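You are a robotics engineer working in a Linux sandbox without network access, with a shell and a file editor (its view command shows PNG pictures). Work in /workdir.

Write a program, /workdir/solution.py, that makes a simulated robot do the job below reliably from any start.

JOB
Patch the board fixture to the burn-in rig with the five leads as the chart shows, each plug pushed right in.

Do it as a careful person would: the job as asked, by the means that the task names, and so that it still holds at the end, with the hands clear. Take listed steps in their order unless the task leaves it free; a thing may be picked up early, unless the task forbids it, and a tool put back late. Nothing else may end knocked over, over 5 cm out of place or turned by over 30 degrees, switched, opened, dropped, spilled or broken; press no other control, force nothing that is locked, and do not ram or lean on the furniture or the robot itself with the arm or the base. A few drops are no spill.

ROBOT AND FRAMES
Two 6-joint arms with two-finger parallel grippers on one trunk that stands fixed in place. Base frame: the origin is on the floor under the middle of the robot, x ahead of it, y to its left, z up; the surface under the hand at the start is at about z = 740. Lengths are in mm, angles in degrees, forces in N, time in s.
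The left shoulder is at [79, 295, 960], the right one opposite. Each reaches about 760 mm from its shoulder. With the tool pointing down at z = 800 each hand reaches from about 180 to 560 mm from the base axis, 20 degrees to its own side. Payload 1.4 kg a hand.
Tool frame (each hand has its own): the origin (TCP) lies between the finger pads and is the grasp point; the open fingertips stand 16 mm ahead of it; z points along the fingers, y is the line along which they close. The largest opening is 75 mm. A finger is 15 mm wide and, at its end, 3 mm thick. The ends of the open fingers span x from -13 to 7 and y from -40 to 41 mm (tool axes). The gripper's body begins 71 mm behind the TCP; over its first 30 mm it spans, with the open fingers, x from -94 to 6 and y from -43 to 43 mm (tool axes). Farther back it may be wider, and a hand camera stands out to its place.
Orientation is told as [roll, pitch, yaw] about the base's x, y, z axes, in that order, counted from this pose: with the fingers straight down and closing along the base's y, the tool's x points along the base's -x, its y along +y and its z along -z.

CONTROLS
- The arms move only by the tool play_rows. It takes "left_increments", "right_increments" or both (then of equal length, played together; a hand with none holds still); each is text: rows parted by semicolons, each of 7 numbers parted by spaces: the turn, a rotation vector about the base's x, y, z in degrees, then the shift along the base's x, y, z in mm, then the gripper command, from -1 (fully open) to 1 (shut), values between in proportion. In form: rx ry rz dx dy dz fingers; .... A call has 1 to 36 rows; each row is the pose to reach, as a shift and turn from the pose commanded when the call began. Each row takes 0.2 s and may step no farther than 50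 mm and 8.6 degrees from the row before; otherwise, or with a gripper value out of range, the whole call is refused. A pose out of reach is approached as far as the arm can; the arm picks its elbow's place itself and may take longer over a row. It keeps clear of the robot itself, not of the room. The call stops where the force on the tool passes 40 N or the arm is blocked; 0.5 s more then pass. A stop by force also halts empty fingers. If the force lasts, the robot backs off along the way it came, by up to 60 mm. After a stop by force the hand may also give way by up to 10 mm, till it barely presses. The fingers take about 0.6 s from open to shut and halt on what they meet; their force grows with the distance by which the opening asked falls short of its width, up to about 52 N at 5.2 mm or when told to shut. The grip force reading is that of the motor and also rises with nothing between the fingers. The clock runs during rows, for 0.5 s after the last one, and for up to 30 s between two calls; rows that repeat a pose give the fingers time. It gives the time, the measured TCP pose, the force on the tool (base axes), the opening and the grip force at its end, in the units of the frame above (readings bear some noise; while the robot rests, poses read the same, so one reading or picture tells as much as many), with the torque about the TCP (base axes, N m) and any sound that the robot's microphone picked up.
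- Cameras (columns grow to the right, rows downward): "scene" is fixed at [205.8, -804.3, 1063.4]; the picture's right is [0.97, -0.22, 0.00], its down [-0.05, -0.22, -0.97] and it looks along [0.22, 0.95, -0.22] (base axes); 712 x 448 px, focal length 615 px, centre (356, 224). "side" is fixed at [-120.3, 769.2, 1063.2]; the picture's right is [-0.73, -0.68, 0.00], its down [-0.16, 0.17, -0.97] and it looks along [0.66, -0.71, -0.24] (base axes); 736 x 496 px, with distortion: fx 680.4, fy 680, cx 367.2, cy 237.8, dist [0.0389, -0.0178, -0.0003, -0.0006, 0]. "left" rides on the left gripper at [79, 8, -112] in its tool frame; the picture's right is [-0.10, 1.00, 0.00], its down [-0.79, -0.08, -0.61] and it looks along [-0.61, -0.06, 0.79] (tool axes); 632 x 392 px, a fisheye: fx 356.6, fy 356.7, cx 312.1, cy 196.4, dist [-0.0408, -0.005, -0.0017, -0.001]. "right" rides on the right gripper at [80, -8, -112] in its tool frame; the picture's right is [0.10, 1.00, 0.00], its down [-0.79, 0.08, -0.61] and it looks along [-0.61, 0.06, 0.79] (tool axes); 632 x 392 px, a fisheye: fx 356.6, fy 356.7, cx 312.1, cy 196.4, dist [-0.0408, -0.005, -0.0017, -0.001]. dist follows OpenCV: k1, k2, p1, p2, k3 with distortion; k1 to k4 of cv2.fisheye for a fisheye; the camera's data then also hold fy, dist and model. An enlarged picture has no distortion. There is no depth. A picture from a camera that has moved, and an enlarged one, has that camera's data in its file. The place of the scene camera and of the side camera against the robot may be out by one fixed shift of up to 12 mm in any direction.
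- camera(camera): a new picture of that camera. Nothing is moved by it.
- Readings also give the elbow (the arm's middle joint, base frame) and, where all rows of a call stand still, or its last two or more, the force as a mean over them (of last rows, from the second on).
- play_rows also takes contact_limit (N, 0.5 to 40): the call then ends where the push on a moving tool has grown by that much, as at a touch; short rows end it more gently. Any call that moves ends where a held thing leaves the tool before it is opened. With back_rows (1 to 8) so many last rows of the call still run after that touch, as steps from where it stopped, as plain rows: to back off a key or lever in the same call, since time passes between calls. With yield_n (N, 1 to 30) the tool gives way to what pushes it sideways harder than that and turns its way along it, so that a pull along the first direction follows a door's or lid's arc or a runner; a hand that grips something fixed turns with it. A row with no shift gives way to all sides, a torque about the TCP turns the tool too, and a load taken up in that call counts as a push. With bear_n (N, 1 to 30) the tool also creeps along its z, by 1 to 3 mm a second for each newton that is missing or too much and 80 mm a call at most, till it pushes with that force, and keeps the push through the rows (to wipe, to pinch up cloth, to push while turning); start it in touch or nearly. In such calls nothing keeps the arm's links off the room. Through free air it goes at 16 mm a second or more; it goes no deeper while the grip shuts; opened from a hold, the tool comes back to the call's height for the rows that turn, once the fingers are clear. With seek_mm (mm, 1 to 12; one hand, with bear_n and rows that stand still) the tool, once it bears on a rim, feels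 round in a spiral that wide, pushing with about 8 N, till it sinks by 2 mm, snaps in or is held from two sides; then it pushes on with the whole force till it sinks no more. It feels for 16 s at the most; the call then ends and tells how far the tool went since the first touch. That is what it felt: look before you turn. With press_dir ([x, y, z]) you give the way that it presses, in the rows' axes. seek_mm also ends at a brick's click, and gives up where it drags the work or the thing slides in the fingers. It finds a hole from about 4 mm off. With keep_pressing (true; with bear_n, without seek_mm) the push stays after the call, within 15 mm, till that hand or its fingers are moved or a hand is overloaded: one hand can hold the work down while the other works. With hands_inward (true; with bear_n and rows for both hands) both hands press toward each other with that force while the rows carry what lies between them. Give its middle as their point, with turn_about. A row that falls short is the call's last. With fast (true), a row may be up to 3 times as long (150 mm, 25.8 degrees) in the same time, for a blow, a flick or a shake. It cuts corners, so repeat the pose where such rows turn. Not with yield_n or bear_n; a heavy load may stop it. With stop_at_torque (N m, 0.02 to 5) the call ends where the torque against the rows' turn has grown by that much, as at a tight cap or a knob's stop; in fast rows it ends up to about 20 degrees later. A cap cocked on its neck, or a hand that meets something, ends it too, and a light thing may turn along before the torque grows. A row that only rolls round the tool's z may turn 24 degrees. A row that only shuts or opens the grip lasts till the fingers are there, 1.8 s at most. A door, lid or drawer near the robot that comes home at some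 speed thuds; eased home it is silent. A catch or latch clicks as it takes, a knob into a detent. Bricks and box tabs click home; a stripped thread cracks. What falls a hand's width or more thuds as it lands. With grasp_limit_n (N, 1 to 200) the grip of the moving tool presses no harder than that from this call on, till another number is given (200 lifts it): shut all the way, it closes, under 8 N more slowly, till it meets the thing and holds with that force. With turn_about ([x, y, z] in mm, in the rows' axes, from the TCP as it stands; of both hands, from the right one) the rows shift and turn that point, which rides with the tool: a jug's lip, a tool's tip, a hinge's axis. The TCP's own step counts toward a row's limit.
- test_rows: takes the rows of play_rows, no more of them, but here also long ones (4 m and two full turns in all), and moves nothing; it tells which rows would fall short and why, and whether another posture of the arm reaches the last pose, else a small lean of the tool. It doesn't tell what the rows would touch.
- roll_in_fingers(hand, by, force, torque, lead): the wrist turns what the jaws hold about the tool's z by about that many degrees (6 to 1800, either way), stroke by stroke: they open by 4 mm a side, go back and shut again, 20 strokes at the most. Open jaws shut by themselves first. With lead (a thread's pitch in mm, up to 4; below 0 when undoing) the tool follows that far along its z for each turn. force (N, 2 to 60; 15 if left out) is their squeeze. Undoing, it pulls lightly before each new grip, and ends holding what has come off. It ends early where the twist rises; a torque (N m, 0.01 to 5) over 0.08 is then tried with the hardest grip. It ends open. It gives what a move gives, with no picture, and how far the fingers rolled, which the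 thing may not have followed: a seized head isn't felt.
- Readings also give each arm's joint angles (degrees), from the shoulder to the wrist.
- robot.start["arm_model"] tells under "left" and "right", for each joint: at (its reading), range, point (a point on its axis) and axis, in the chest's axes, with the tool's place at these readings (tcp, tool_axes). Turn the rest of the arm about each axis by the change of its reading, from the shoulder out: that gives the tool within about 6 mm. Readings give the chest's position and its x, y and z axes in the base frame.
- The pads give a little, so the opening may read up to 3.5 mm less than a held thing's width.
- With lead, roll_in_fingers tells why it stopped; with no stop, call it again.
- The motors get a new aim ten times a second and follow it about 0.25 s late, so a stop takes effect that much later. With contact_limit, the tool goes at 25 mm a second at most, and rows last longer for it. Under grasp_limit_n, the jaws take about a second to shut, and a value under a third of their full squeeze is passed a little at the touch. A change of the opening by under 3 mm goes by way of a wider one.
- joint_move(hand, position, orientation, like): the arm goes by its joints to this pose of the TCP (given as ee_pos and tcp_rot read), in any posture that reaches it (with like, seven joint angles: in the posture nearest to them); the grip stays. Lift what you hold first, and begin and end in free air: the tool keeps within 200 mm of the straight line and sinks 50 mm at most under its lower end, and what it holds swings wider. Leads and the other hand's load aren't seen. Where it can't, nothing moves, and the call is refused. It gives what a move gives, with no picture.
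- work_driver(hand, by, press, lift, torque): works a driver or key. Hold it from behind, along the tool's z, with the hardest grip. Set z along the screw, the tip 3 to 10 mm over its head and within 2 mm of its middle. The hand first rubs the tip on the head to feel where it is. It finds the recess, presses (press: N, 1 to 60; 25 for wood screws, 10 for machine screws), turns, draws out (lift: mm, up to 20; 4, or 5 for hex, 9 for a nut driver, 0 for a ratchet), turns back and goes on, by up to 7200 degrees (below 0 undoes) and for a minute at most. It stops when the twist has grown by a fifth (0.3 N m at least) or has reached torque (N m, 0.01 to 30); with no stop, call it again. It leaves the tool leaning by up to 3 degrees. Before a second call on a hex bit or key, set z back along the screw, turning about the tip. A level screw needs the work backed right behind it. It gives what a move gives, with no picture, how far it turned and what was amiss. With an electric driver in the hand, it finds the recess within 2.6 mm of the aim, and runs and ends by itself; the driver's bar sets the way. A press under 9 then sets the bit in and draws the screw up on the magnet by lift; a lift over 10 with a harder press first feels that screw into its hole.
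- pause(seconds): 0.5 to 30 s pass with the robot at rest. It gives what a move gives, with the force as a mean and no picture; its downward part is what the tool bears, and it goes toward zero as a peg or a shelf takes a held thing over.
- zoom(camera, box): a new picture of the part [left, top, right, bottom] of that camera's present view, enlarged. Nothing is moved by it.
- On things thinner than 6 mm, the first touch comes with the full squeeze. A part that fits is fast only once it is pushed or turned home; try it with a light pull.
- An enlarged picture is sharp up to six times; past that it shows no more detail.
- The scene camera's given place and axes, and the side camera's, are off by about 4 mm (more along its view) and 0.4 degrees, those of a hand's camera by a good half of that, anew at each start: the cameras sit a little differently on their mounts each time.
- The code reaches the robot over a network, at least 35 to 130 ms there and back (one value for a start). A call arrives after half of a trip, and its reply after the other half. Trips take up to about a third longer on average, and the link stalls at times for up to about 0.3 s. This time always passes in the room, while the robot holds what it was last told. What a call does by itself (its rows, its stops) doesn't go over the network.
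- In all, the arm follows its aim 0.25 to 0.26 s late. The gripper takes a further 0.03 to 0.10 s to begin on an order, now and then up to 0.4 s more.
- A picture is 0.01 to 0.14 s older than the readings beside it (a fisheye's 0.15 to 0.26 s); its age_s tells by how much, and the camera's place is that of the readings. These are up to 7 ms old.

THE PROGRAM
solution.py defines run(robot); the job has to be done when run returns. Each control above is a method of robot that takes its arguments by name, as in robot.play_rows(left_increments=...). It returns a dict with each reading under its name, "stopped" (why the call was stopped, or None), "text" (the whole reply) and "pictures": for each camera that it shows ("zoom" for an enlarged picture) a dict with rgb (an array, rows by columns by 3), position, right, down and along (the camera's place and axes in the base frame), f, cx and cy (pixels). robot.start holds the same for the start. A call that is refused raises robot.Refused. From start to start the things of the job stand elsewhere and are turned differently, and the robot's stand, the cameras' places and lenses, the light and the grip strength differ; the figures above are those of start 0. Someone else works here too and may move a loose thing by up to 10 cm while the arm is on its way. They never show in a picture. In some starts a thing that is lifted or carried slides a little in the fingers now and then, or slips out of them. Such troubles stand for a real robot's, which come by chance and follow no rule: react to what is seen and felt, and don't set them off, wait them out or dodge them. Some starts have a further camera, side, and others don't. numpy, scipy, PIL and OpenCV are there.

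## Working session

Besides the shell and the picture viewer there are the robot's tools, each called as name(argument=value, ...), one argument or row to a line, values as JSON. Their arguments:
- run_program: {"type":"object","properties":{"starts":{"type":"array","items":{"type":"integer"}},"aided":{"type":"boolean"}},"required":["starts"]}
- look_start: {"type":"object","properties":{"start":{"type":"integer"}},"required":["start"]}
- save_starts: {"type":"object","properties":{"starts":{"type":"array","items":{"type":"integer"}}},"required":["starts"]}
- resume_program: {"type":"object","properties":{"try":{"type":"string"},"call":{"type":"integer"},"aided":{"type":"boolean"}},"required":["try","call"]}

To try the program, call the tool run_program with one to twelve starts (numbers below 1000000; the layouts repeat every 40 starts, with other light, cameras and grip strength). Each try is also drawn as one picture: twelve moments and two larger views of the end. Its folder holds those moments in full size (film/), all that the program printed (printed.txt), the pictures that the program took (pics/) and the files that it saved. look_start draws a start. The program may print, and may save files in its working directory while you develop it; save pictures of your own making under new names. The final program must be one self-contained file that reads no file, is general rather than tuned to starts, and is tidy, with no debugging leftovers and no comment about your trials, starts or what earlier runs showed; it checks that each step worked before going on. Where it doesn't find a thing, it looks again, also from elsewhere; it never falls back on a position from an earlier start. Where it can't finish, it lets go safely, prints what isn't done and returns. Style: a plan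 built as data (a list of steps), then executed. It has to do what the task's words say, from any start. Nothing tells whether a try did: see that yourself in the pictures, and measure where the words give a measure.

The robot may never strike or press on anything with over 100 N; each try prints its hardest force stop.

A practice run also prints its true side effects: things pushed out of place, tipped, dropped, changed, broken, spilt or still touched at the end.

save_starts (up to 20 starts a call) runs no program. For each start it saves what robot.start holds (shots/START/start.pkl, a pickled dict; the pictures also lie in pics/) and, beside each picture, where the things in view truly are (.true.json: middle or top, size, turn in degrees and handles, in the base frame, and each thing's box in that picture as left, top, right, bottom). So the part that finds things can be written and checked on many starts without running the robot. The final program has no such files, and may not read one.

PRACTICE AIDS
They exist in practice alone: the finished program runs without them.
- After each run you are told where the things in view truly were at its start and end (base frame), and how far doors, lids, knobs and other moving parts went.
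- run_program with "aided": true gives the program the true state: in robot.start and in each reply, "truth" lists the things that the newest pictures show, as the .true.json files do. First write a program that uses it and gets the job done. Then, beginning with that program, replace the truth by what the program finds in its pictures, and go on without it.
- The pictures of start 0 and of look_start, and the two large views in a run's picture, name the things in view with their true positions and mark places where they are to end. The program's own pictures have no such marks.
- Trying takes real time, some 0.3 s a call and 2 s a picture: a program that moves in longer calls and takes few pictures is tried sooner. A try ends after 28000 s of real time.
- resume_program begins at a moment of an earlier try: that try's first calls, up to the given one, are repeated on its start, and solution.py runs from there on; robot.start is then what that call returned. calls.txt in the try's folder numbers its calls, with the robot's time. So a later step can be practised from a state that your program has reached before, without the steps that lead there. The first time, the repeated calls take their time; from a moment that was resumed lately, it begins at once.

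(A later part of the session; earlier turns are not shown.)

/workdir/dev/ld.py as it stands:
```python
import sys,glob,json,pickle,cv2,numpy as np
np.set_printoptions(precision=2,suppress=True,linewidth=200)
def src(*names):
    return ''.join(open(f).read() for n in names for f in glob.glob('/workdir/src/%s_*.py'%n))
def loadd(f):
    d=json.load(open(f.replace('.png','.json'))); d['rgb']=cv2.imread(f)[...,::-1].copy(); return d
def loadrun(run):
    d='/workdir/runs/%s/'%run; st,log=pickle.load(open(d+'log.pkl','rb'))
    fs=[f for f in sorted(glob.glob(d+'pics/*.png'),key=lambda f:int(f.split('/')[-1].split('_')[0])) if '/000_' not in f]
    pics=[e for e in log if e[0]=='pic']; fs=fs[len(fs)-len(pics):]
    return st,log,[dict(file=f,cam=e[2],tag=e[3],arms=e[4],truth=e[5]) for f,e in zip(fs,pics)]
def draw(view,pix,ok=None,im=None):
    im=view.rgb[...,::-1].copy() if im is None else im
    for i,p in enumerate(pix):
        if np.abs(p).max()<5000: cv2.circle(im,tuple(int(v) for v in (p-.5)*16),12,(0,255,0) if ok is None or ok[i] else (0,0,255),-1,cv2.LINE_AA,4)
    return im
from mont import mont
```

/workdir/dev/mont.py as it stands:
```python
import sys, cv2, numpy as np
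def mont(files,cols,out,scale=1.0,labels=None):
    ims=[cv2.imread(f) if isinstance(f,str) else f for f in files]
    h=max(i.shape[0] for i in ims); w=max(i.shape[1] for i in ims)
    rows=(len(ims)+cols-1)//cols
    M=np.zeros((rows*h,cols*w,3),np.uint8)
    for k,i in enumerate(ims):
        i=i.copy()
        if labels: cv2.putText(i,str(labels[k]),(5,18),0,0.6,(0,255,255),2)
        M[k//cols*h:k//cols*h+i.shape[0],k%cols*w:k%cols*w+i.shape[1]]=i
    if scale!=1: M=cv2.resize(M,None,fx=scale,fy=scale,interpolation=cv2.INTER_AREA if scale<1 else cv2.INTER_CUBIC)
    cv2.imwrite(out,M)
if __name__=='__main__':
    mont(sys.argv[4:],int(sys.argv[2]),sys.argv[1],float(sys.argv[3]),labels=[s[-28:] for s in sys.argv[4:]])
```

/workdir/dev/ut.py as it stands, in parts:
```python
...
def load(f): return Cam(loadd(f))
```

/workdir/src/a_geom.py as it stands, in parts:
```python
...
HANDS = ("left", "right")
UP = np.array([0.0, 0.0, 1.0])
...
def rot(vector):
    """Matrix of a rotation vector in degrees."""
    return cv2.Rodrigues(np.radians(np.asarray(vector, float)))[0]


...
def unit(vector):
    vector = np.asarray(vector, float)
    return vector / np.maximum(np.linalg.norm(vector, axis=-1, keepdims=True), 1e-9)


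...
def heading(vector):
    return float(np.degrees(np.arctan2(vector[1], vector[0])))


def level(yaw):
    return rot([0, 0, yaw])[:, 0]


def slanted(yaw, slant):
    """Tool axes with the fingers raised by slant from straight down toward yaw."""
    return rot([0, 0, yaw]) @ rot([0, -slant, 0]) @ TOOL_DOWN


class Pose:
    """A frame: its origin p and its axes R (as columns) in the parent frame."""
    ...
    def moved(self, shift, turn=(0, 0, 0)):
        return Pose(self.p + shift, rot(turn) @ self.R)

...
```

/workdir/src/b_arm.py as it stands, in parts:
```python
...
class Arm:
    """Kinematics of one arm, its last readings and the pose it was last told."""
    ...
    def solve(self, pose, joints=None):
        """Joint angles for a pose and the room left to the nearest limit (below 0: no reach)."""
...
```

```bash
cd /workdir/dev; cat > u7.py <<'E'
from ld import *
exec(src('a','b'))
st=pickle.load(open('/workdir/shots/0/start.pkl','rb'))
A,B=[Arm(st,n) for n in HANDS]
print(A.zero,A.home.p,A.points[:,[0,1,2]])
def hang(h,up,rho):
    R=slanted(h+180,-35-up); pin=R@[.819,0,.574]
    return rot(pin*rho)@R
for H in ((300,60),(340,100),(320,180),(380,220)):
  for z in (1150,1210):
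    print('H',H,z,'A radial',round(heading(np.array([*H,0])-A.points[0])),'B radial',round(heading(np.array([*H,0])-B.points[0])))
    for up in (0,20,40):
      for rho in (30,60,80):
        print('   up',up,'rho',rho,' '.join('%4d'%max(-99,A.solve(Pose(np.array([*H,z])+level(h)*40,hang(h,up,rho)))[1]) for h in range(-60,-170,-15)))
E
python u7.py
```

```text
[13.39  9.35 95.14 75.4  90.15 13.15] [322.9 227.4 976.8] [[  59.8  299.9  919. ]
 [  79.3  295.2  959.9]
 [ 121.   285.3 1220.4]
 [ 366.3  226.9 1217.2]
 [ 404.9  217.7 1143.3]
 [ 366.6  227.  1107.9]]
H (300, 60) 1150 A radial -45 B radial 56
   up 0 rho 30  -37  -21   -5   10   20    6  -11  -31
   up 0 rho 60  -18   -4    6   17   28   36   25   -7
   up 0 rho 80    8   15   20   24   28   31   15    4
   up 20 rho 30  -38  -27  -15    0   20   11  -18  -43
   up 20 rho 60  -17  -11   -5    0    5   17   10  -27
   up 20 rho 80   11    8    6    5    3    0   -7   -5
   up 40 rho 30  -41  -37  -32  -25   -9    8  -39  -58
   up 40 rho 60  -16  -18  -20  -21  -23  -27  -45  -76
   up 40 rho 80    0    2   -5  -12  -18  -28  -45  -17
H (300, 60) 1210 A radial -45 B radial 56
   up 0 rho 30  -37  -21   -5   10    5  -11   -1  -27
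   up 0 rho 60  -18   -4    6   17   28   36   13  -24
   up 0 rho 80    8   15   20   24   28   31   15   -9
   up 20 rho 30  -38  -27  -15    0   20   -3  -37  -15
   up 20 rho 60  -17  -11   -5    0    5   17   10  -42
   up 20 rho 80   11    8    6    5    3    0   -7   -5
   up 40 rho 30  -41  -37  -32  -25   -9    6  -53  -74
   up 40 rho 60  -16  -18  -20  -21  -23  -27  -45  -88
   up 40 rho 80   14    2   -5  -12  -18  -28  -45  -17
H (340, 100) 1150 A radial -36 B radial 55
   up 0 rho 30  -26  -11    4   21   12   -4  -24   -3
   up 0 rho 60   -8    3   13   23   37   28    6  -28
   up 0 rho 80   13   18   22   26   31   21    7  -41
   up 20 rho 30  -31  -20   -6   11   22   -8  -35  -69
   up 20 rho 60  -13   -7   -2    2   11   14   -3  -48
   up 20 rho 80    9    7    5    4    1   -3  -28  -81
   up 40 rho 30  -39  -34  -28  -17   10  -24  -53  -67
   up 40 rho 60  -18  -19  -21  -22  -25  -33   -6  -73
   up 40 rho 80    5   -3   -9  -16  -24  -37  -66  -17
H (340, 100) 1210 A radial -36 B radial 55
   up 0 rho 30  -26  -11    4   10   -4  -26  -20  -45
   up 0 rho 60   -8    3   13   23   37   25   -9   -4
   up 0 rho 80   13   18   22   26   31   21    7  -59
   up 20 rho 30  -31  -20   -6   11    8  -25   -8  -35
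   up 20 rho 60  -13   -7   -2    2   11   14  -18  -66
   up 20 rho 80    9    7    5    4    1   -3  -28  -93
   up 40 rho 30  -39  -34  -28  -17   10  -39  -69   -7
   up 40 rho 60  -18  -19  -21  -22  -25  -33   -6  -85
   up 40 rho 80    5   -3   -9  -16  -24  -37  -66  -17
H (320, 180) 1150 A radial -25 B radial 62
   up 0 rho 30  -15    1   20   12   -2  -17  -31  -45
   up 0 rho 60   -1   10   22   37   28    6  -23  -43
   up 0 rho 80   16   21   26   31   20    7  -38  -57
   up 20 rho 30  -22   -8   10   20   -6  -28  -43  -55
   up 20 rho 60   -9   -3    2   12   14   -5  -42  -55
   up 20 rho 80    8    6    4    1   -3  -35  -73  -69
   up 40 rho 30  -35  -29  -17    9  -22  -45  -55  -99
   up 40 rho 60  -19  -20  -22  -25  -34   -6  -65  -65
   up 40 rho 80    0   -7  -14  -23  -37  -68  -18  -80
H (320, 180) 1210 A radial -25 B radial 62
   up 0 rho 30  -15    1    9   -2  -18  -37  -13  -25
   up 0 rho 60   -1   10   22   37   21   -8  -39  -62
   up 0 rho 80   16   21   26   31   20    7  -52  -71
   up 20 rho 30  -22   -8   10    7  -21  -44  -87   -8
   up 20 rho 60   -9   -3    2   12   14  -19  -56  -70
   up 20 rho 80    8    6    4    1   -3  -35  -86  -82
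   up 40 rho 30  -35  -29  -17    9  -36  -58  -99  -77
   up 40 rho 60  -19  -20  -22  -25  -34   -6  -77  -78
   up 40 rho 80    0   -7  -14  -23  -37  -68  -18  -92
H (380, 220) 1150 A radial -14 B radial 58
   up 0 rho 30   -4   12   19    5  -12  -31   -5  -23
   up 0 rho 60    7   17   29   34   24  -10  -40  -65
   up 0 rho 80   20   24   28   29   13   -6  -55  -71
   up 20 rho 30  -14    0   22    8  -20  -43  -65  -20
   up 20 rho 60   -5    0    6   19    9  -31  -56  -70
   up 20 rho 80    6    5    3    0   -9   -6  -76  -77
   up 40 rho 30  -32  -24   -6    8  -40  -57  -68  -83
   up 40 rho 60  -20  -21  -23  -28  -31  -73  -71  -99
   up 40 rho 80   -5  -12  -19  -29  -48  -17  -93  -84
H (380, 220) 1210 A radial -14 B radial 58
   up 0 rho 30   -4   12    4  -12  -38  -23  -45  -65
   up 0 rho 60    7   17   29   34   10  -27   -8  -32
   up 0 rho 80   20   24   28   29   13  -21  -72   -5
   up 20 rho 30  -14    0   22   -6  -39  -12  -34  -54
   up 20 rho 60   -5    0    6   19    9  -46  -73  -13
   up 20 rho 80    6    5    3    0   -9   -6  -88  -91
   up 40 rho 30  -32  -24   -6   -2  -55  -73   -3  -26
   up 40 rho 60  -20  -21  -23  -28  -45  -85  -83  -88
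   up 40 rho 80   -5  -12  -19  -29  -48  -17  -99  -95
```

```bash
cd /workdir/dev; cat > u1.py <<'E'
from ld import *
exec(src('a','b'))
res={}
for s in range(30):
    st=pickle.load(open('/workdir/shots/%d/start.pkl'%s,'rb'))
    arms=[Arm(st,n) for n in HANDS]
    T=[]
    for f in glob.glob('/workdir/shots/%d/pics/*.true.json'%s):
        for t in json.load(open(f))['things']:
            if not any(t['name']==u['name'] and t['centre']==u['centre'] for u in T): T.append(t)
    line=''
    for c in ('red','white','yellow','blue','black'):
        P=[np.array(t['centre']) for t in T if t['name']==c+' plug']; L=[np.array(t['centre']) for t in T if t['name']==c+' lead']
        d=np.cross(UP,P[0]-P[1]); d*=np.sign(d@(P[0]-L[0])); d=unit(d*[1,1,0]); a=arms[c in('red','white')]
        best=[]
        for p in sorted(P,key=lambda p:-p[0]):
            r=-99
            for rho in (0,-8,8):
                R=rot(d*rho)@slanted(heading(-d),-35); G=Pose(p-R@[0,0,15],R)
                r=max(r,min(a.solve(G)[1],a.solve(G.moved([0,0,40]))[1]))
            best.append(r)
        res[s,c]=best
        line+=' %s(%3d,%4d,%4d) %3d %3d |'%(c[:3],*max(P,key=lambda p:p[0])[:2],heading(d),*best)
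    print(s,line)
for c in ('red','white','yellow','blue','black'): print(c,np.mean([v[0]>5 for k,v in res.items() if k[1]==c]),np.mean([max(v)>5 for k,v in res.items() if k[1]==c]))
a=arms[0]
print('map: left arm, headings -150..-30')
for y in (120,220,320):
  for x in (250,350,450,500,550,600):
    print(x,y,' '.join('%4d'%max(-99,min(a.solve(Pose(np.array([x,y,z])-slanted(h+180,-35)@[0,0,15],slanted(h+180,-35)))[1] for z in (746,790))) for h in range(-165,-30,15)))
E
python u1.py
```

```text
0  red(327,-152,  62)  -9 -18 | whi(530,-151,  64)  -5  -9 | yel(278, 242, -63)  20  10 | blu(410, 228,-104)  44  48 | bla(537, 298,-115) -30  -2 |
1  red(439,-287,  78)  37  39 | whi(540,-334,  78)  39  40 | yel(351, 144, -76)   7   4 | blu(514, 155, -75)   9   7 | bla(612, 127, -96) -10  32 |
2  red(323,-208,  84)  34  32 | whi(485,-274, 107)  22  28 | yel(265, 153,-113)  47  37 | blu(425, 174, -88)  29  29 | bla(525, 176, -82)  20  20 |
3  red(424,-182,  71)   9   6 | whi(556,-155, 118) -29   9 | yel(408, 304,-115)  23  26 | blu(498, 308, -62)  19  18 | bla(715, 296, -71) -54 -15 |
4  red(392, -48, 110)  31  31 | whi(476,-125, 101)  36  37 | yel(343, 368, -74)  51  47 | blu(413, 306, -63)  25  25 | bla(553, 361, -93)  -2  18 |
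5  red(349,-190, 120)  42  44 | whi(529,-175,  93)  35  35 | yel(340, 214, -84)  35  36 | blu(447, 238, -69)  18  16 | bla(542, 259,-111)  -8  12 |
6  red(419,-275,  90)  50  52 | whi(534,-231,  87)  35  36 | yel(361, 221,-132)  27  29 | blu(462, 238, -72)  20  19 | bla(590, 146, -55) -15 -19 |
7  red(420,-246, 107)  37  41 | whi(552,-199,  74)  14  13 | yel(307, 248, -84)  44  33 | blu(449, 213,-123)  19  24 | bla(557, 243, -67)  12  10 |
8  red(473,-233,  93)  45  47 | whi(584,-220,  80)  25  24 | yel(397, 254, -68)  22  21 | blu(481, 237, -99)  38  44 | bla(642, 254,-123) -99 -99 |
9  red(443,-367,  84)  39  43 | whi(416,-237, 112)  34  37 | yel(377,  98, -91)  16  15 | blu(452, 126, -91)  23  23 | bla(536, 152, -97)  36  37 |
10  red(426,-171,  58) -10 -16 | whi(527,-221, 101)  28  36 | yel(327, 259,-133)  28  29 | blu(473, 297, -61)  17  15 | bla(560, 249,-101)  11  25 |
11  red(308,-115,  95)  22  21 | whi(532,-167,  74)   9   7 | yel(297, 284,-100)  46  43 | blu(448, 280, -99)  37  41 | bla(532, 304,-103)   9  20 |
12  red(304,-156, 101)  40  38 | whi(426,-179,  78)  17  15 | yel(311, 204, -67)  13   9 | blu(430, 198,-105)  44  48 | bla(556, 223, -82)  27  27 |
13  red(472,-151, 118)  26  33 | whi(599,-203,  87)  30  30 | yel(322, 230, -69)  23  22 | blu(479, 207, -79)  23  22 | bla(577, 248, -76)  24  23 |
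14  red(461,-238,  87)  38  40 | whi(667,-231,  57)  -4  -6 | yel(357, 183,-111)  51  49 | blu(494, 205, -84)  28  29 | bla(586, 256,-107) -34   0 |
15  red(434,-320,  67)  31  31 | whi(542,-323, 111) -32  -3 | yel(377, 109, -72)  -5 -10 | blu(480, 120,-101)  35  36 | bla(587, 113,-105) -19  27 |
16  red(419,-210, 113)  36  40 | whi(548,-209,  87)  32  32 | yel(336, 191,-111)  52  46 | blu(481, 248, -79)  30  30 | bla(575, 244, -69)  15  13 |
17  red(469,-229,  76)  23  23 | whi(581,-228,  75)  19  18 | yel(344, 239,-108)  47  48 | blu(487, 244, -80)  30  31 | bla(586, 239,-111) -42  -9 |
18  red(401,-195, 111)  43  46 | whi(516,-171,  91)  31  31 | yel(368, 280, -72)  35  35 | blu(467, 264, -62)  13  11 | bla(587, 252,-107) -35   0 |
19  red(328,-178, 105)  49  46 | whi(467,-224,  92)  42  44 | yel(287, 239, -84)  38  28 | blu(391, 179,-112)  45  48 | bla(555, 259, -84)  35  36 |
20  red(424,-228,  93)  46  48 | whi(558,-215, 101)  19  30 | yel(272, 202,-112)  44  41 | blu(413, 269, -87)  47  49 | bla(560, 272,-103)  -4  19 |
21  red(466,-273,  91)  45  50 | whi(576,-271, 117) -61 -32 | yel(365, 207,-100)  51  49 | blu(518, 219,-112)  14  23 | bla(601, 183, -76)  15  13 |
22  red(339,-178, 120)  45  47 | whi(520,-231, 118)   0  12 | yel(375, 298, -61)  24  24 | blu(437, 215, -84)  32  32 | bla(581, 263, -93)  16  30 |
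23  red(426,-309, 107)  27  30 | whi(528,-299, 105)   6  17 | yel(407, 100, -69) -10 -15 | blu(503, 150, -91)  28  28 | bla(603, 178, -72)   9   7 |
24  red(405,-241,  71)  22  21 | whi(570,-230, 107) -20  15 | yel(323, 188,-118)  48  47 | blu(476, 272, -72)  26  26 | bla(587, 239, -76)  22  22 |
25  red(414,-114, 125)  33  38 | whi(570,-194,  80)  21  21 | yel(351, 227,-118)  38  40 | blu(508, 284, -84)  41  42 | bla(619, 303, -67)  18  17 |
26  red(345, -50,  71) -21 -28 | whi(456, -75,  68) -13 -18 | yel(379, 298,-117)  27  29 | blu(470, 340,-113)   7  13 | bla(615, 326, -79)  18  36 |
27  red(385,-198,  67)   8   5 | whi(490,-122,  83)  14  12 | yel(288, 234, -95)  45  35 | blu(419, 234,-122)  24  27 | bla(597, 297, -69)  21  21 |
28  red(410,-209,  82)  28  28 | whi(631,-158, 103) -49 -10 | yel(374, 258, -86)  45  45 | blu(475, 288, -87)  46  49 | bla(554, 246, -91)  34  42 |
29  red(461,-200,  74)  15  14 | whi(597,-191,  72)  11   9 | yel(354, 270, -87)  50  45 | blu(490, 322, -93)  30  36 | bla(609, 273, -88)  -3  31 |
red 0.9 0.9
white 0.7 0.8
yellow 0.9333333333333333 0.9333333333333333
blue 1.0 1.0
black 0.5666666666666667 0.7666666666666667
map: left arm, headings -150..-30
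250 120   25   33   44   42   30   13   -8  -33  -59
350 120    5   15   27   40   36   18   -1  -22  -43
450 120  -48  -23    0   20   38   20    1  -18  -37
500 120  -94  -71  -41    0   27   21    2  -16  -35
550 120  -99  -99  -74  -47    0   22    3  -15  -33
600 120  -99  -99  -99  -94  -52   -1    3  -14  -32
250 220   25   30   36   43   35   25   14    3  -10
350 220    7   13   21   31   42   42   24    4  -16
450 220  -32  -13   -4   12   28   38   20    1  -18
500 220  -83  -65  -39   -3   16   36   19    0  -19
550 220  -99  -98  -79  -52  -16   25   18    0  -19
600 220  -99  -99  -99  -97  -59  -18   17   -1  -20
250 320   22   24   27   32   37   41   32   22   12
350 320    5    7   13   20   29   40   47   31   12
450 320  -34  -24   -5    0   14   29   38   20    0
500 320  -85  -75  -55  -28   -1   21   35   16   -2
550 320  -99  -99  -95  -72  -41    4   32   14   -5
600 320  -99  -99  -99  -99  -80  -41   16   11   -7
```

```bash
cd /workdir && ls && wc -l src/*.py dev/*.py && cat src/a_geom.py src/b_arm.py
```

```text
dev
pics
runs
shots
solution.py
src
start0
  135 src/a_geom.py
  220 src/b_arm.py
  191 src/c_board.py
  127 src/d_site.py
   93 src/e_plug.py
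   18 dev/an4.py
   61 dev/ba0.py
   32 dev/cam.py
   18 dev/dbg.py
   21 dev/e1.py
   22 dev/e2.py
   22 dev/e3.py
   39 dev/e4.py
   16 dev/e5.py
   19 dev/e6.py
   16 dev/e7.py
  105 dev/j0.py
   77 dev/j1.py
   35 dev/kin.py
   17 dev/ld.py
   26 dev/lib0.py
   14 dev/mont.py
   53 dev/mot0.py
   15 dev/plot.py
    9 dev/t1.py
   26 dev/t10.py
   28 dev/t11.py
   19 dev/t12.py
   25 dev/t13.py
   16 dev/t2.py
   27 dev/t3.py
   25 dev/t4.py
   15 dev/t5.py
    7 dev/t6.py
   14 dev/t7.py
   15 dev/t8.py
   19 dev/t9.py
   30 dev/u1.py
   19 dev/u2.py
   10 dev/u3.py
   11 dev/u4.py
   12 dev/u5.py
    8 dev/u6.py
   14 dev/u7.py
    6 dev/ut.py
   23 dev/x1.py
   18 dev/x2.py
   21 dev/x3.py
 1809 total
import itertools

import cv2
import numpy as np
from scipy import ndimage
from scipy.optimize import least_squares
from scipy.spatial.transform import Rotation

HANDS = ("left", "right")
UP = np.array([0.0, 0.0, 1.0])
TOOL_DOWN = np.diag([-1.0, 1.0, -1.0])


class Trouble(Exception):
    """A step did not work out."""


# ---------------------------------------------------------------- geometry

def rot(vector):
    """Matrix of a rotation vector in degrees."""
    return cv2.Rodrigues(np.radians(np.asarray(vector, float)))[0]


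def unrot(matrix):
    return Rotation.from_matrix(matrix).as_rotvec(degrees=True)


def unit(vector):
    vector = np.asarray(vector, float)
    return vector / np.maximum(np.linalg.norm(vector, axis=-1, keepdims=True), 1e-9)


def norm(vector):
    return float(np.linalg.norm(vector))


def wrap(angle):
    return (angle + 180.0) % 360.0 - 180.0


def heading(vector):
    return float(np.degrees(np.arctan2(vector[1], vector[0])))


def level(yaw):
    return rot([0, 0, yaw])[:, 0]


def slanted(yaw, slant):
    """Tool axes with the fingers raised by slant from straight down toward yaw."""
    return rot([0, 0, yaw]) @ rot([0, -slant, 0]) @ TOOL_DOWN


class Pose:
    """A frame: its origin p and its axes R (as columns) in the parent frame."""

    def __init__(self, p, R):
        self.p, self.R = np.array(p, float), np.array(R, float)

    def __matmul__(self, other):
        return Pose(self.p + self.R @ other.p, self.R @ other.R)

    def inverse(self):
        return Pose(-self.R.T @ self.p, self.R.T)

    def out(self, points):
        return np.asarray(points, float) @ self.R.T + self.p

    def into(self, points):
        return (np.asarray(points, float) - self.p) @ self.R

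    def moved(self, shift, turn=(0, 0, 0)):
        return Pose(self.p + shift, rot(turn) @ self.R)

    def toward(self, other, share):
        return self.moved(share * (other.p - self.p), share * unrot(other.R @ self.R.T))


class View:
    """A picture with its lens and the camera's pose."""

    def __init__(self, picture):
        axes = np.array([picture["right"], picture["down"], picture["along"]], float).T
        self.told = self.pose = Pose(picture["position"], Rotation.from_matrix(axes).as_matrix())
        self.focal = np.array([picture["f"], picture.get("fy", picture["f"])], float)
        self.centre = np.array([picture["cx"], picture["cy"]], float)
        self.dist = np.array(picture["dist"], float) if picture.get("model") == "fisheye" else None
        self.rgb = np.ascontiguousarray(picture["rgb"])
        self.size = np.array(self.rgb.shape[1::-1])

    def _bend(self, angle):
        return 1 + sum(k * angle ** (2 * i + 2) for i, k in enumerate(self.dist))

    def pixels(self, local):
        """Pixels of points given in the camera's frame."""
        flat, depth = local[..., :2], local[..., 2:]
        if self.dist is None:
            return flat / np.maximum(depth, 1e-3) * self.focal + self.centre
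        radius = np.maximum(np.linalg.norm(flat, axis=-1, keepdims=True), 1e-9)
        angle = np.minimum(np.arctan2(radius, depth), 1.5)
        return flat / radius * angle * self._bend(angle) * self.focal + self.centre

    def project(self, points):
        return self.pixels(self.pose.into(points))

    def rays(self, pixels):
        """Unit directions of pixels in the camera's frame."""
        flat = (np.asarray(pixels, float) - self.centre) / self.focal
        if self.dist is None:
            return unit(np.concatenate([flat, np.ones_like(flat[..., :1])], -1))
        angle = radius = np.linalg.norm(flat, axis=-1, keepdims=True)
        for _ in range(6):
            angle = radius / self._bend(angle)
        return np.concatenate([unit(flat) * np.sin(angle), np.cos(angle)], -1)

    def on_height(self, pixels, z):
        ray = self.rays(pixels) @ self.pose.R.T
        return self.pose.p + ray * (z - self.pose.p[2]) / np.minimum(ray[..., 2:], -1e-3)

    def inside(self, pixels, margin=2):
        return ((pixels > margin) & (pixels < self.size - margin)).all(-1)

    def smooth(self, sigma):
        return cv2.GaussianBlur(self.rgb.astype(np.float32), (0, 0), sigma)


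def sample(image, pixels):
    """Values of an image at fractional pixels."""
    pixels = np.asarray(pixels, np.float32) - 0.5
    grid = pixels.reshape(-1, pixels.shape[-2], 2)
    values = cv2.remap(image, grid, None, cv2.INTER_LINEAR, borderMode=cv2.BORDER_REPLICATE)
    return values.reshape(pixels.shape[:-1] + image.shape[2:])


# ---------------------------------------------------------------- arms

JOINT_STIFFNESS = np.array([80.0, 80.0, 80.0, 10.0, 10.0, 10.0])   # N m per radian
SHAKE = np.array([0.45, 0.75, -0.95, 1.1, -0.85, 0.7])             # degrees lost to friction


class Arm:
    """Kinematics of one arm, its last readings and the pose it was last told."""

    REAL_JOINTS = [0, 1, 3, 4, 5, 6]
    # Errors in degrees: six joint offsets, and sag per N m of the large and the wrist joints.
    ERROR_PRIOR = np.r_[np.zeros(6), 0.1, 0.3]
    ERROR_SPREAD = np.r_[[2.5] * 6, 0.04, 0.15]

    def __init__(self, start, name):
        model = start["arm_model"][name]
        chest = Pose(start["chest position"], np.array(start["chest axes"]).T)
        self.name, self.side = name, 1 if name == "left" else -1
        self.zero = np.array(model["at"])[self.REAL_JOINTS]
        self.limits = np.array(model["range"])[self.REAL_JOINTS]
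        self.points = chest.out(model["point"])[self.REAL_JOINTS]
        self.axes = unit(np.array(model["axis"])[self.REAL_JOINTS] @ chest.R.T)
        tool_axes = Rotation.from_matrix(np.array(model["tool_axes"]).T).as_matrix()
        self.home = chest @ Pose(model["tcp"], tool_axes)
        self.read(start)
        self.aim, self.grip = self.joints, -1.0
        self.fisheye = View(start["pictures"][name])
        self.mount = self.told_mount = self.told.inverse() @ self.fisheye.told
        self.errors, self.droop = self.ERROR_PRIOR.copy(), np.zeros(6)

    def read(self, reply):
        turn = Rotation.from_euler("xyz", reply[self.name + "_tcp_rot"], degrees=True)
        self.told = Pose(reply[self.name + "_ee_pos"], turn.as_matrix() @ TOOL_DOWN)
        self.joints = self.solve(self.told, np.array(reply[self.name + "_joint angles"])[self.REAL_JOINTS])[0]
        self.width = reply[self.name + "_width"]
        self.force = np.array(reply.get(self.name + "_mean force", reply[self.name + "_ft_force"]))

    def chain(self, joints):
        """The tool's pose, and a point and the axis of each joint."""
        R, t, points, axes = np.eye(3), np.zeros(3), [], []
        for point, axis, angle in zip(self.points, self.axes, joints - self.zero):
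            points.append(R @ point + t)
            axes.append(R @ axis)
            R = R @ rot(axis * angle)
            t = points[-1] - R @ point
        return Pose(t, R) @ self.home, np.array(points), np.array(axes)

    def tool(self, joints):
        return self.chain(joints)[0]

    def solve(self, pose, joints=None):
        """Joint angles for a pose and the room left to the nearest limit (below 0: no reach)."""
        if joints is None:
            joints = np.array([-heading(pose.p - self.points[0]), 20, 100, 0, 90, 0])
        joints = np.array(joints, float)
        for _ in range(40):
            tool, points, axes = self.chain(joints)
            miss = np.r_[pose.p - tool.p, 200 * np.radians(unrot(pose.R @ tool.R.T))]
            if norm(miss) < 0.03:
                return joints, min((joints - self.limits[:, 0]).min(),
                                   (self.limits[:, 1] - joints).min())
            jac = np.c_[np.cross(axes, tool.p - points), 200 * axes].T
            step = np.degrees(np.linalg.solve(jac.T @ jac + 30 * np.eye(6), jac.T @ miss))
            joints += step * min(1, 25 / max(np.abs(step).max(), 1e-9))
        return joints, -norm(miss)

    def weight_torques(self, joints):
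        """Rough torques of the links' weight, in two columns: large joints and wrist joints."""
        tool, points, axes = self.chain(joints)
        loads = ((1, 14, points[1:3].mean(0)), (2, 10, points[2:4].mean(0)), (4, 7, points[4]),
                 (5, 9, tool.out([-44, 0, -110])))
        torques = np.zeros(6)
        for last, weight, centre in loads:
            torques[:last + 1] -= weight * np.cross(axes, centre - points)[:last + 1, 2] / 1000
        return torques[:, None] * np.repeat(np.eye(2), 3, 0)

    def bend(self, joints):
        """How far the joints truly stand from their readings."""
        return self.errors[:6] + self.weight_torques(joints) @ self.errors[6:]

    def true_tool(self, joints):
        return self.tool(joints + self.bend(joints))

    def joints_for(self, pose, near=None):
        """The aim at which the tool truly rests at this pose, and the room left to the limits."""
        joints, room = self.solve(pose, near)
        return joints - self.bend(joints) - self.droop, room

    @property
    def pose(self):
        return self.true_tool(self.joints)

    @property
    def aimed(self):
        return self.true_tool(self.aim + self.droop)

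    def pushing(self, joints, point, force):
        """The aim at which the soft joints make a point of the tool exert a force."""
        tool, points, axes = self.chain(joints)
        torques = np.cross(axes, tool.out(point) - points) @ force / 1000
        return joints + np.degrees(torques / JOINT_STIFFNESS)


class Body:
    """Moves the arms along joint paths and takes pictures."""

    def __init__(self, robot):
        self.robot, self.stopped = robot, None
        self.arms = [Arm(robot.start, name) for name in HANDS]

    def other(self, arm):
        return self.arms[arm is self.arms[0]]

    def _rows(self, before, after):
        """Splits a step of both arms' joints till it fits into rows."""
        for arm, a, b in zip(self.arms, before, after):
            start, end = arm.tool(a), arm.tool(b)
            if norm(end.p - start.p) > 47 or norm(unrot(end.R @ start.R.T)) > 8 or norm(b - a) > 12:
                middle = (before + after) / 2
                return self._rows(before, middle) + self._rows(middle, after)
        return [after]

    def play(self, paths, **options):
        """Plays joint paths {arm: [joints, ...]} together; true if they ran to their end."""
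        count = max(len(path) for path in paths.values())
        full = [[arm.aim] + list(paths.get(arm, [])) for arm in self.arms]
        steps = np.array([path + path[-1:] * (count + 1 - len(path)) for path in full]).swapaxes(0, 1)
        rows = [row for a, b in zip(steps, steps[1:]) for row in self._rows(a, b)]
        for first in range(0, len(rows), 36):
            texts = {}
            for i, arm in enumerate(self.arms):
                if arm in paths:
                    base, lines = arm.tool(arm.aim), []
                    for row in rows[first:first + 36]:
                        arm.aim, tool = row[i], arm.tool(row[i])
                        numbers = (*unrot(tool.R @ base.R.T), *(tool.p - base.p), arm.grip)
                        lines.append(" ".join(f"{n:.3f}" for n in numbers))
                    texts[arm.name + "_increments"] = ";".join(lines)
            reply = self.call("play_rows", **texts, **options)
            self.stopped = reply["stopped"]
            if self.stopped:
                for arm in paths:
                    arm.aim = arm.joints
                return False
        return True

    def call(self, control, **arguments):
        reply = getattr(self.robot, control)(**arguments)
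        for arm in self.arms:
            arm.read(reply)
        return reply

    @staticmethod
    def settling(joints, size=1.0):
        """A dying shake that works the joints' friction off."""
        return Body.shaken([joints] * 10, size * np.linspace(1.3, 0.7, 10)) + [joints, joints]

    @staticmethod
    def shaken(path, sizes):
        swings = np.array(path) + np.outer(sizes * (-1) ** np.arange(len(path)), SHAKE)
        return list(np.repeat(swings, 2, 0))

    @staticmethod
    def line(arm, *poses, step=30.0):
        """The joint path along straight lines from the present aim through the poses."""
        start, joints, path = arm.aimed, arm.aim, []
        for pose in poses:
            length = max(norm(pose.p - start.p), 4.5 * norm(unrot(pose.R @ start.R.T)))
            count = int(length / step) + 1
            for k in range(count):
                joints, room = arm.joints_for(start.toward(pose, (k + 1) / count), joints)
                if room < 0:
                    raise Trouble(f"the {arm.name} hand cannot reach {pose.p.round()}")
                path.append(joints)
            start = pose
        return path

    def move(self, arm, *poses, step=30.0, settle=False):
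        path = self.line(arm, *poses, step=step)
        done = self.play({arm: path + (self.settling(path[-1]) if settle else path[-1:])})
        if done and settle:
            arm.droop += 0.45 * (np.clip(arm.joints - arm.aim, -0.8, 0.8) - arm.droop)
        return done

    def travel(self, goals):
        """Takes hands {arm: pose} through free air by their joints."""
        paths = {}
        for arm, pose in goals.items():
            joints, room = arm.joints_for(pose)
            if room < 0:
                raise Trouble(f"the {arm.name} hand cannot reach {pose.p.round()}")
            paths[arm] = [joints, joints]
        return self.play(paths)

    def fingers(self, arm, opening, rows=5):
        arm.grip = float(np.clip(1 - 2 * opening / 75, -1, 1))
        self.play({arm: [arm.aim] * rows})

    def picture(self, name, box=None):
        if box is None:
            return self.robot.camera(camera=name)["pictures"][name]
        return self.robot.zoom(camera=name, box=box)["pictures"]["zoom"]

    def look(self, arm, points=None):
        """A picture of the hand's camera, enlarged round these points if there are any."""
        camera, box = arm.pose @ arm.mount, None
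        if points is not None:
            local = camera.into(points)
            flat = np.clip(local[:, :2] / np.maximum(local[:, 2:], 1), [-1.1, -0.8], [1.1, 0.8])
            middle, half = (flat.max(0) + flat.min(0)) / 2, max(np.ptp(flat, axis=0).max() / 2, 0.1)
            ends = arm.fisheye.pixels(np.c_[middle + [[-half, 0], [half, 0]], np.ones(2)])
            row = np.clip(ends[:, 1].mean(), 12, arm.fisheye.size[1] - 12)
            left, right = np.clip(ends[:, 0], 0, arm.fisheye.size[0])
            box = [int(left), int(row - 12), int(right), int(row + 12)]
        view = View(self.picture(arm.name, box))
        arm.joints = arm.solve(view.told @ arm.told_mount.inverse(), arm.joints)[0]
        view.pose = arm.pose @ arm.mount
        return view
```

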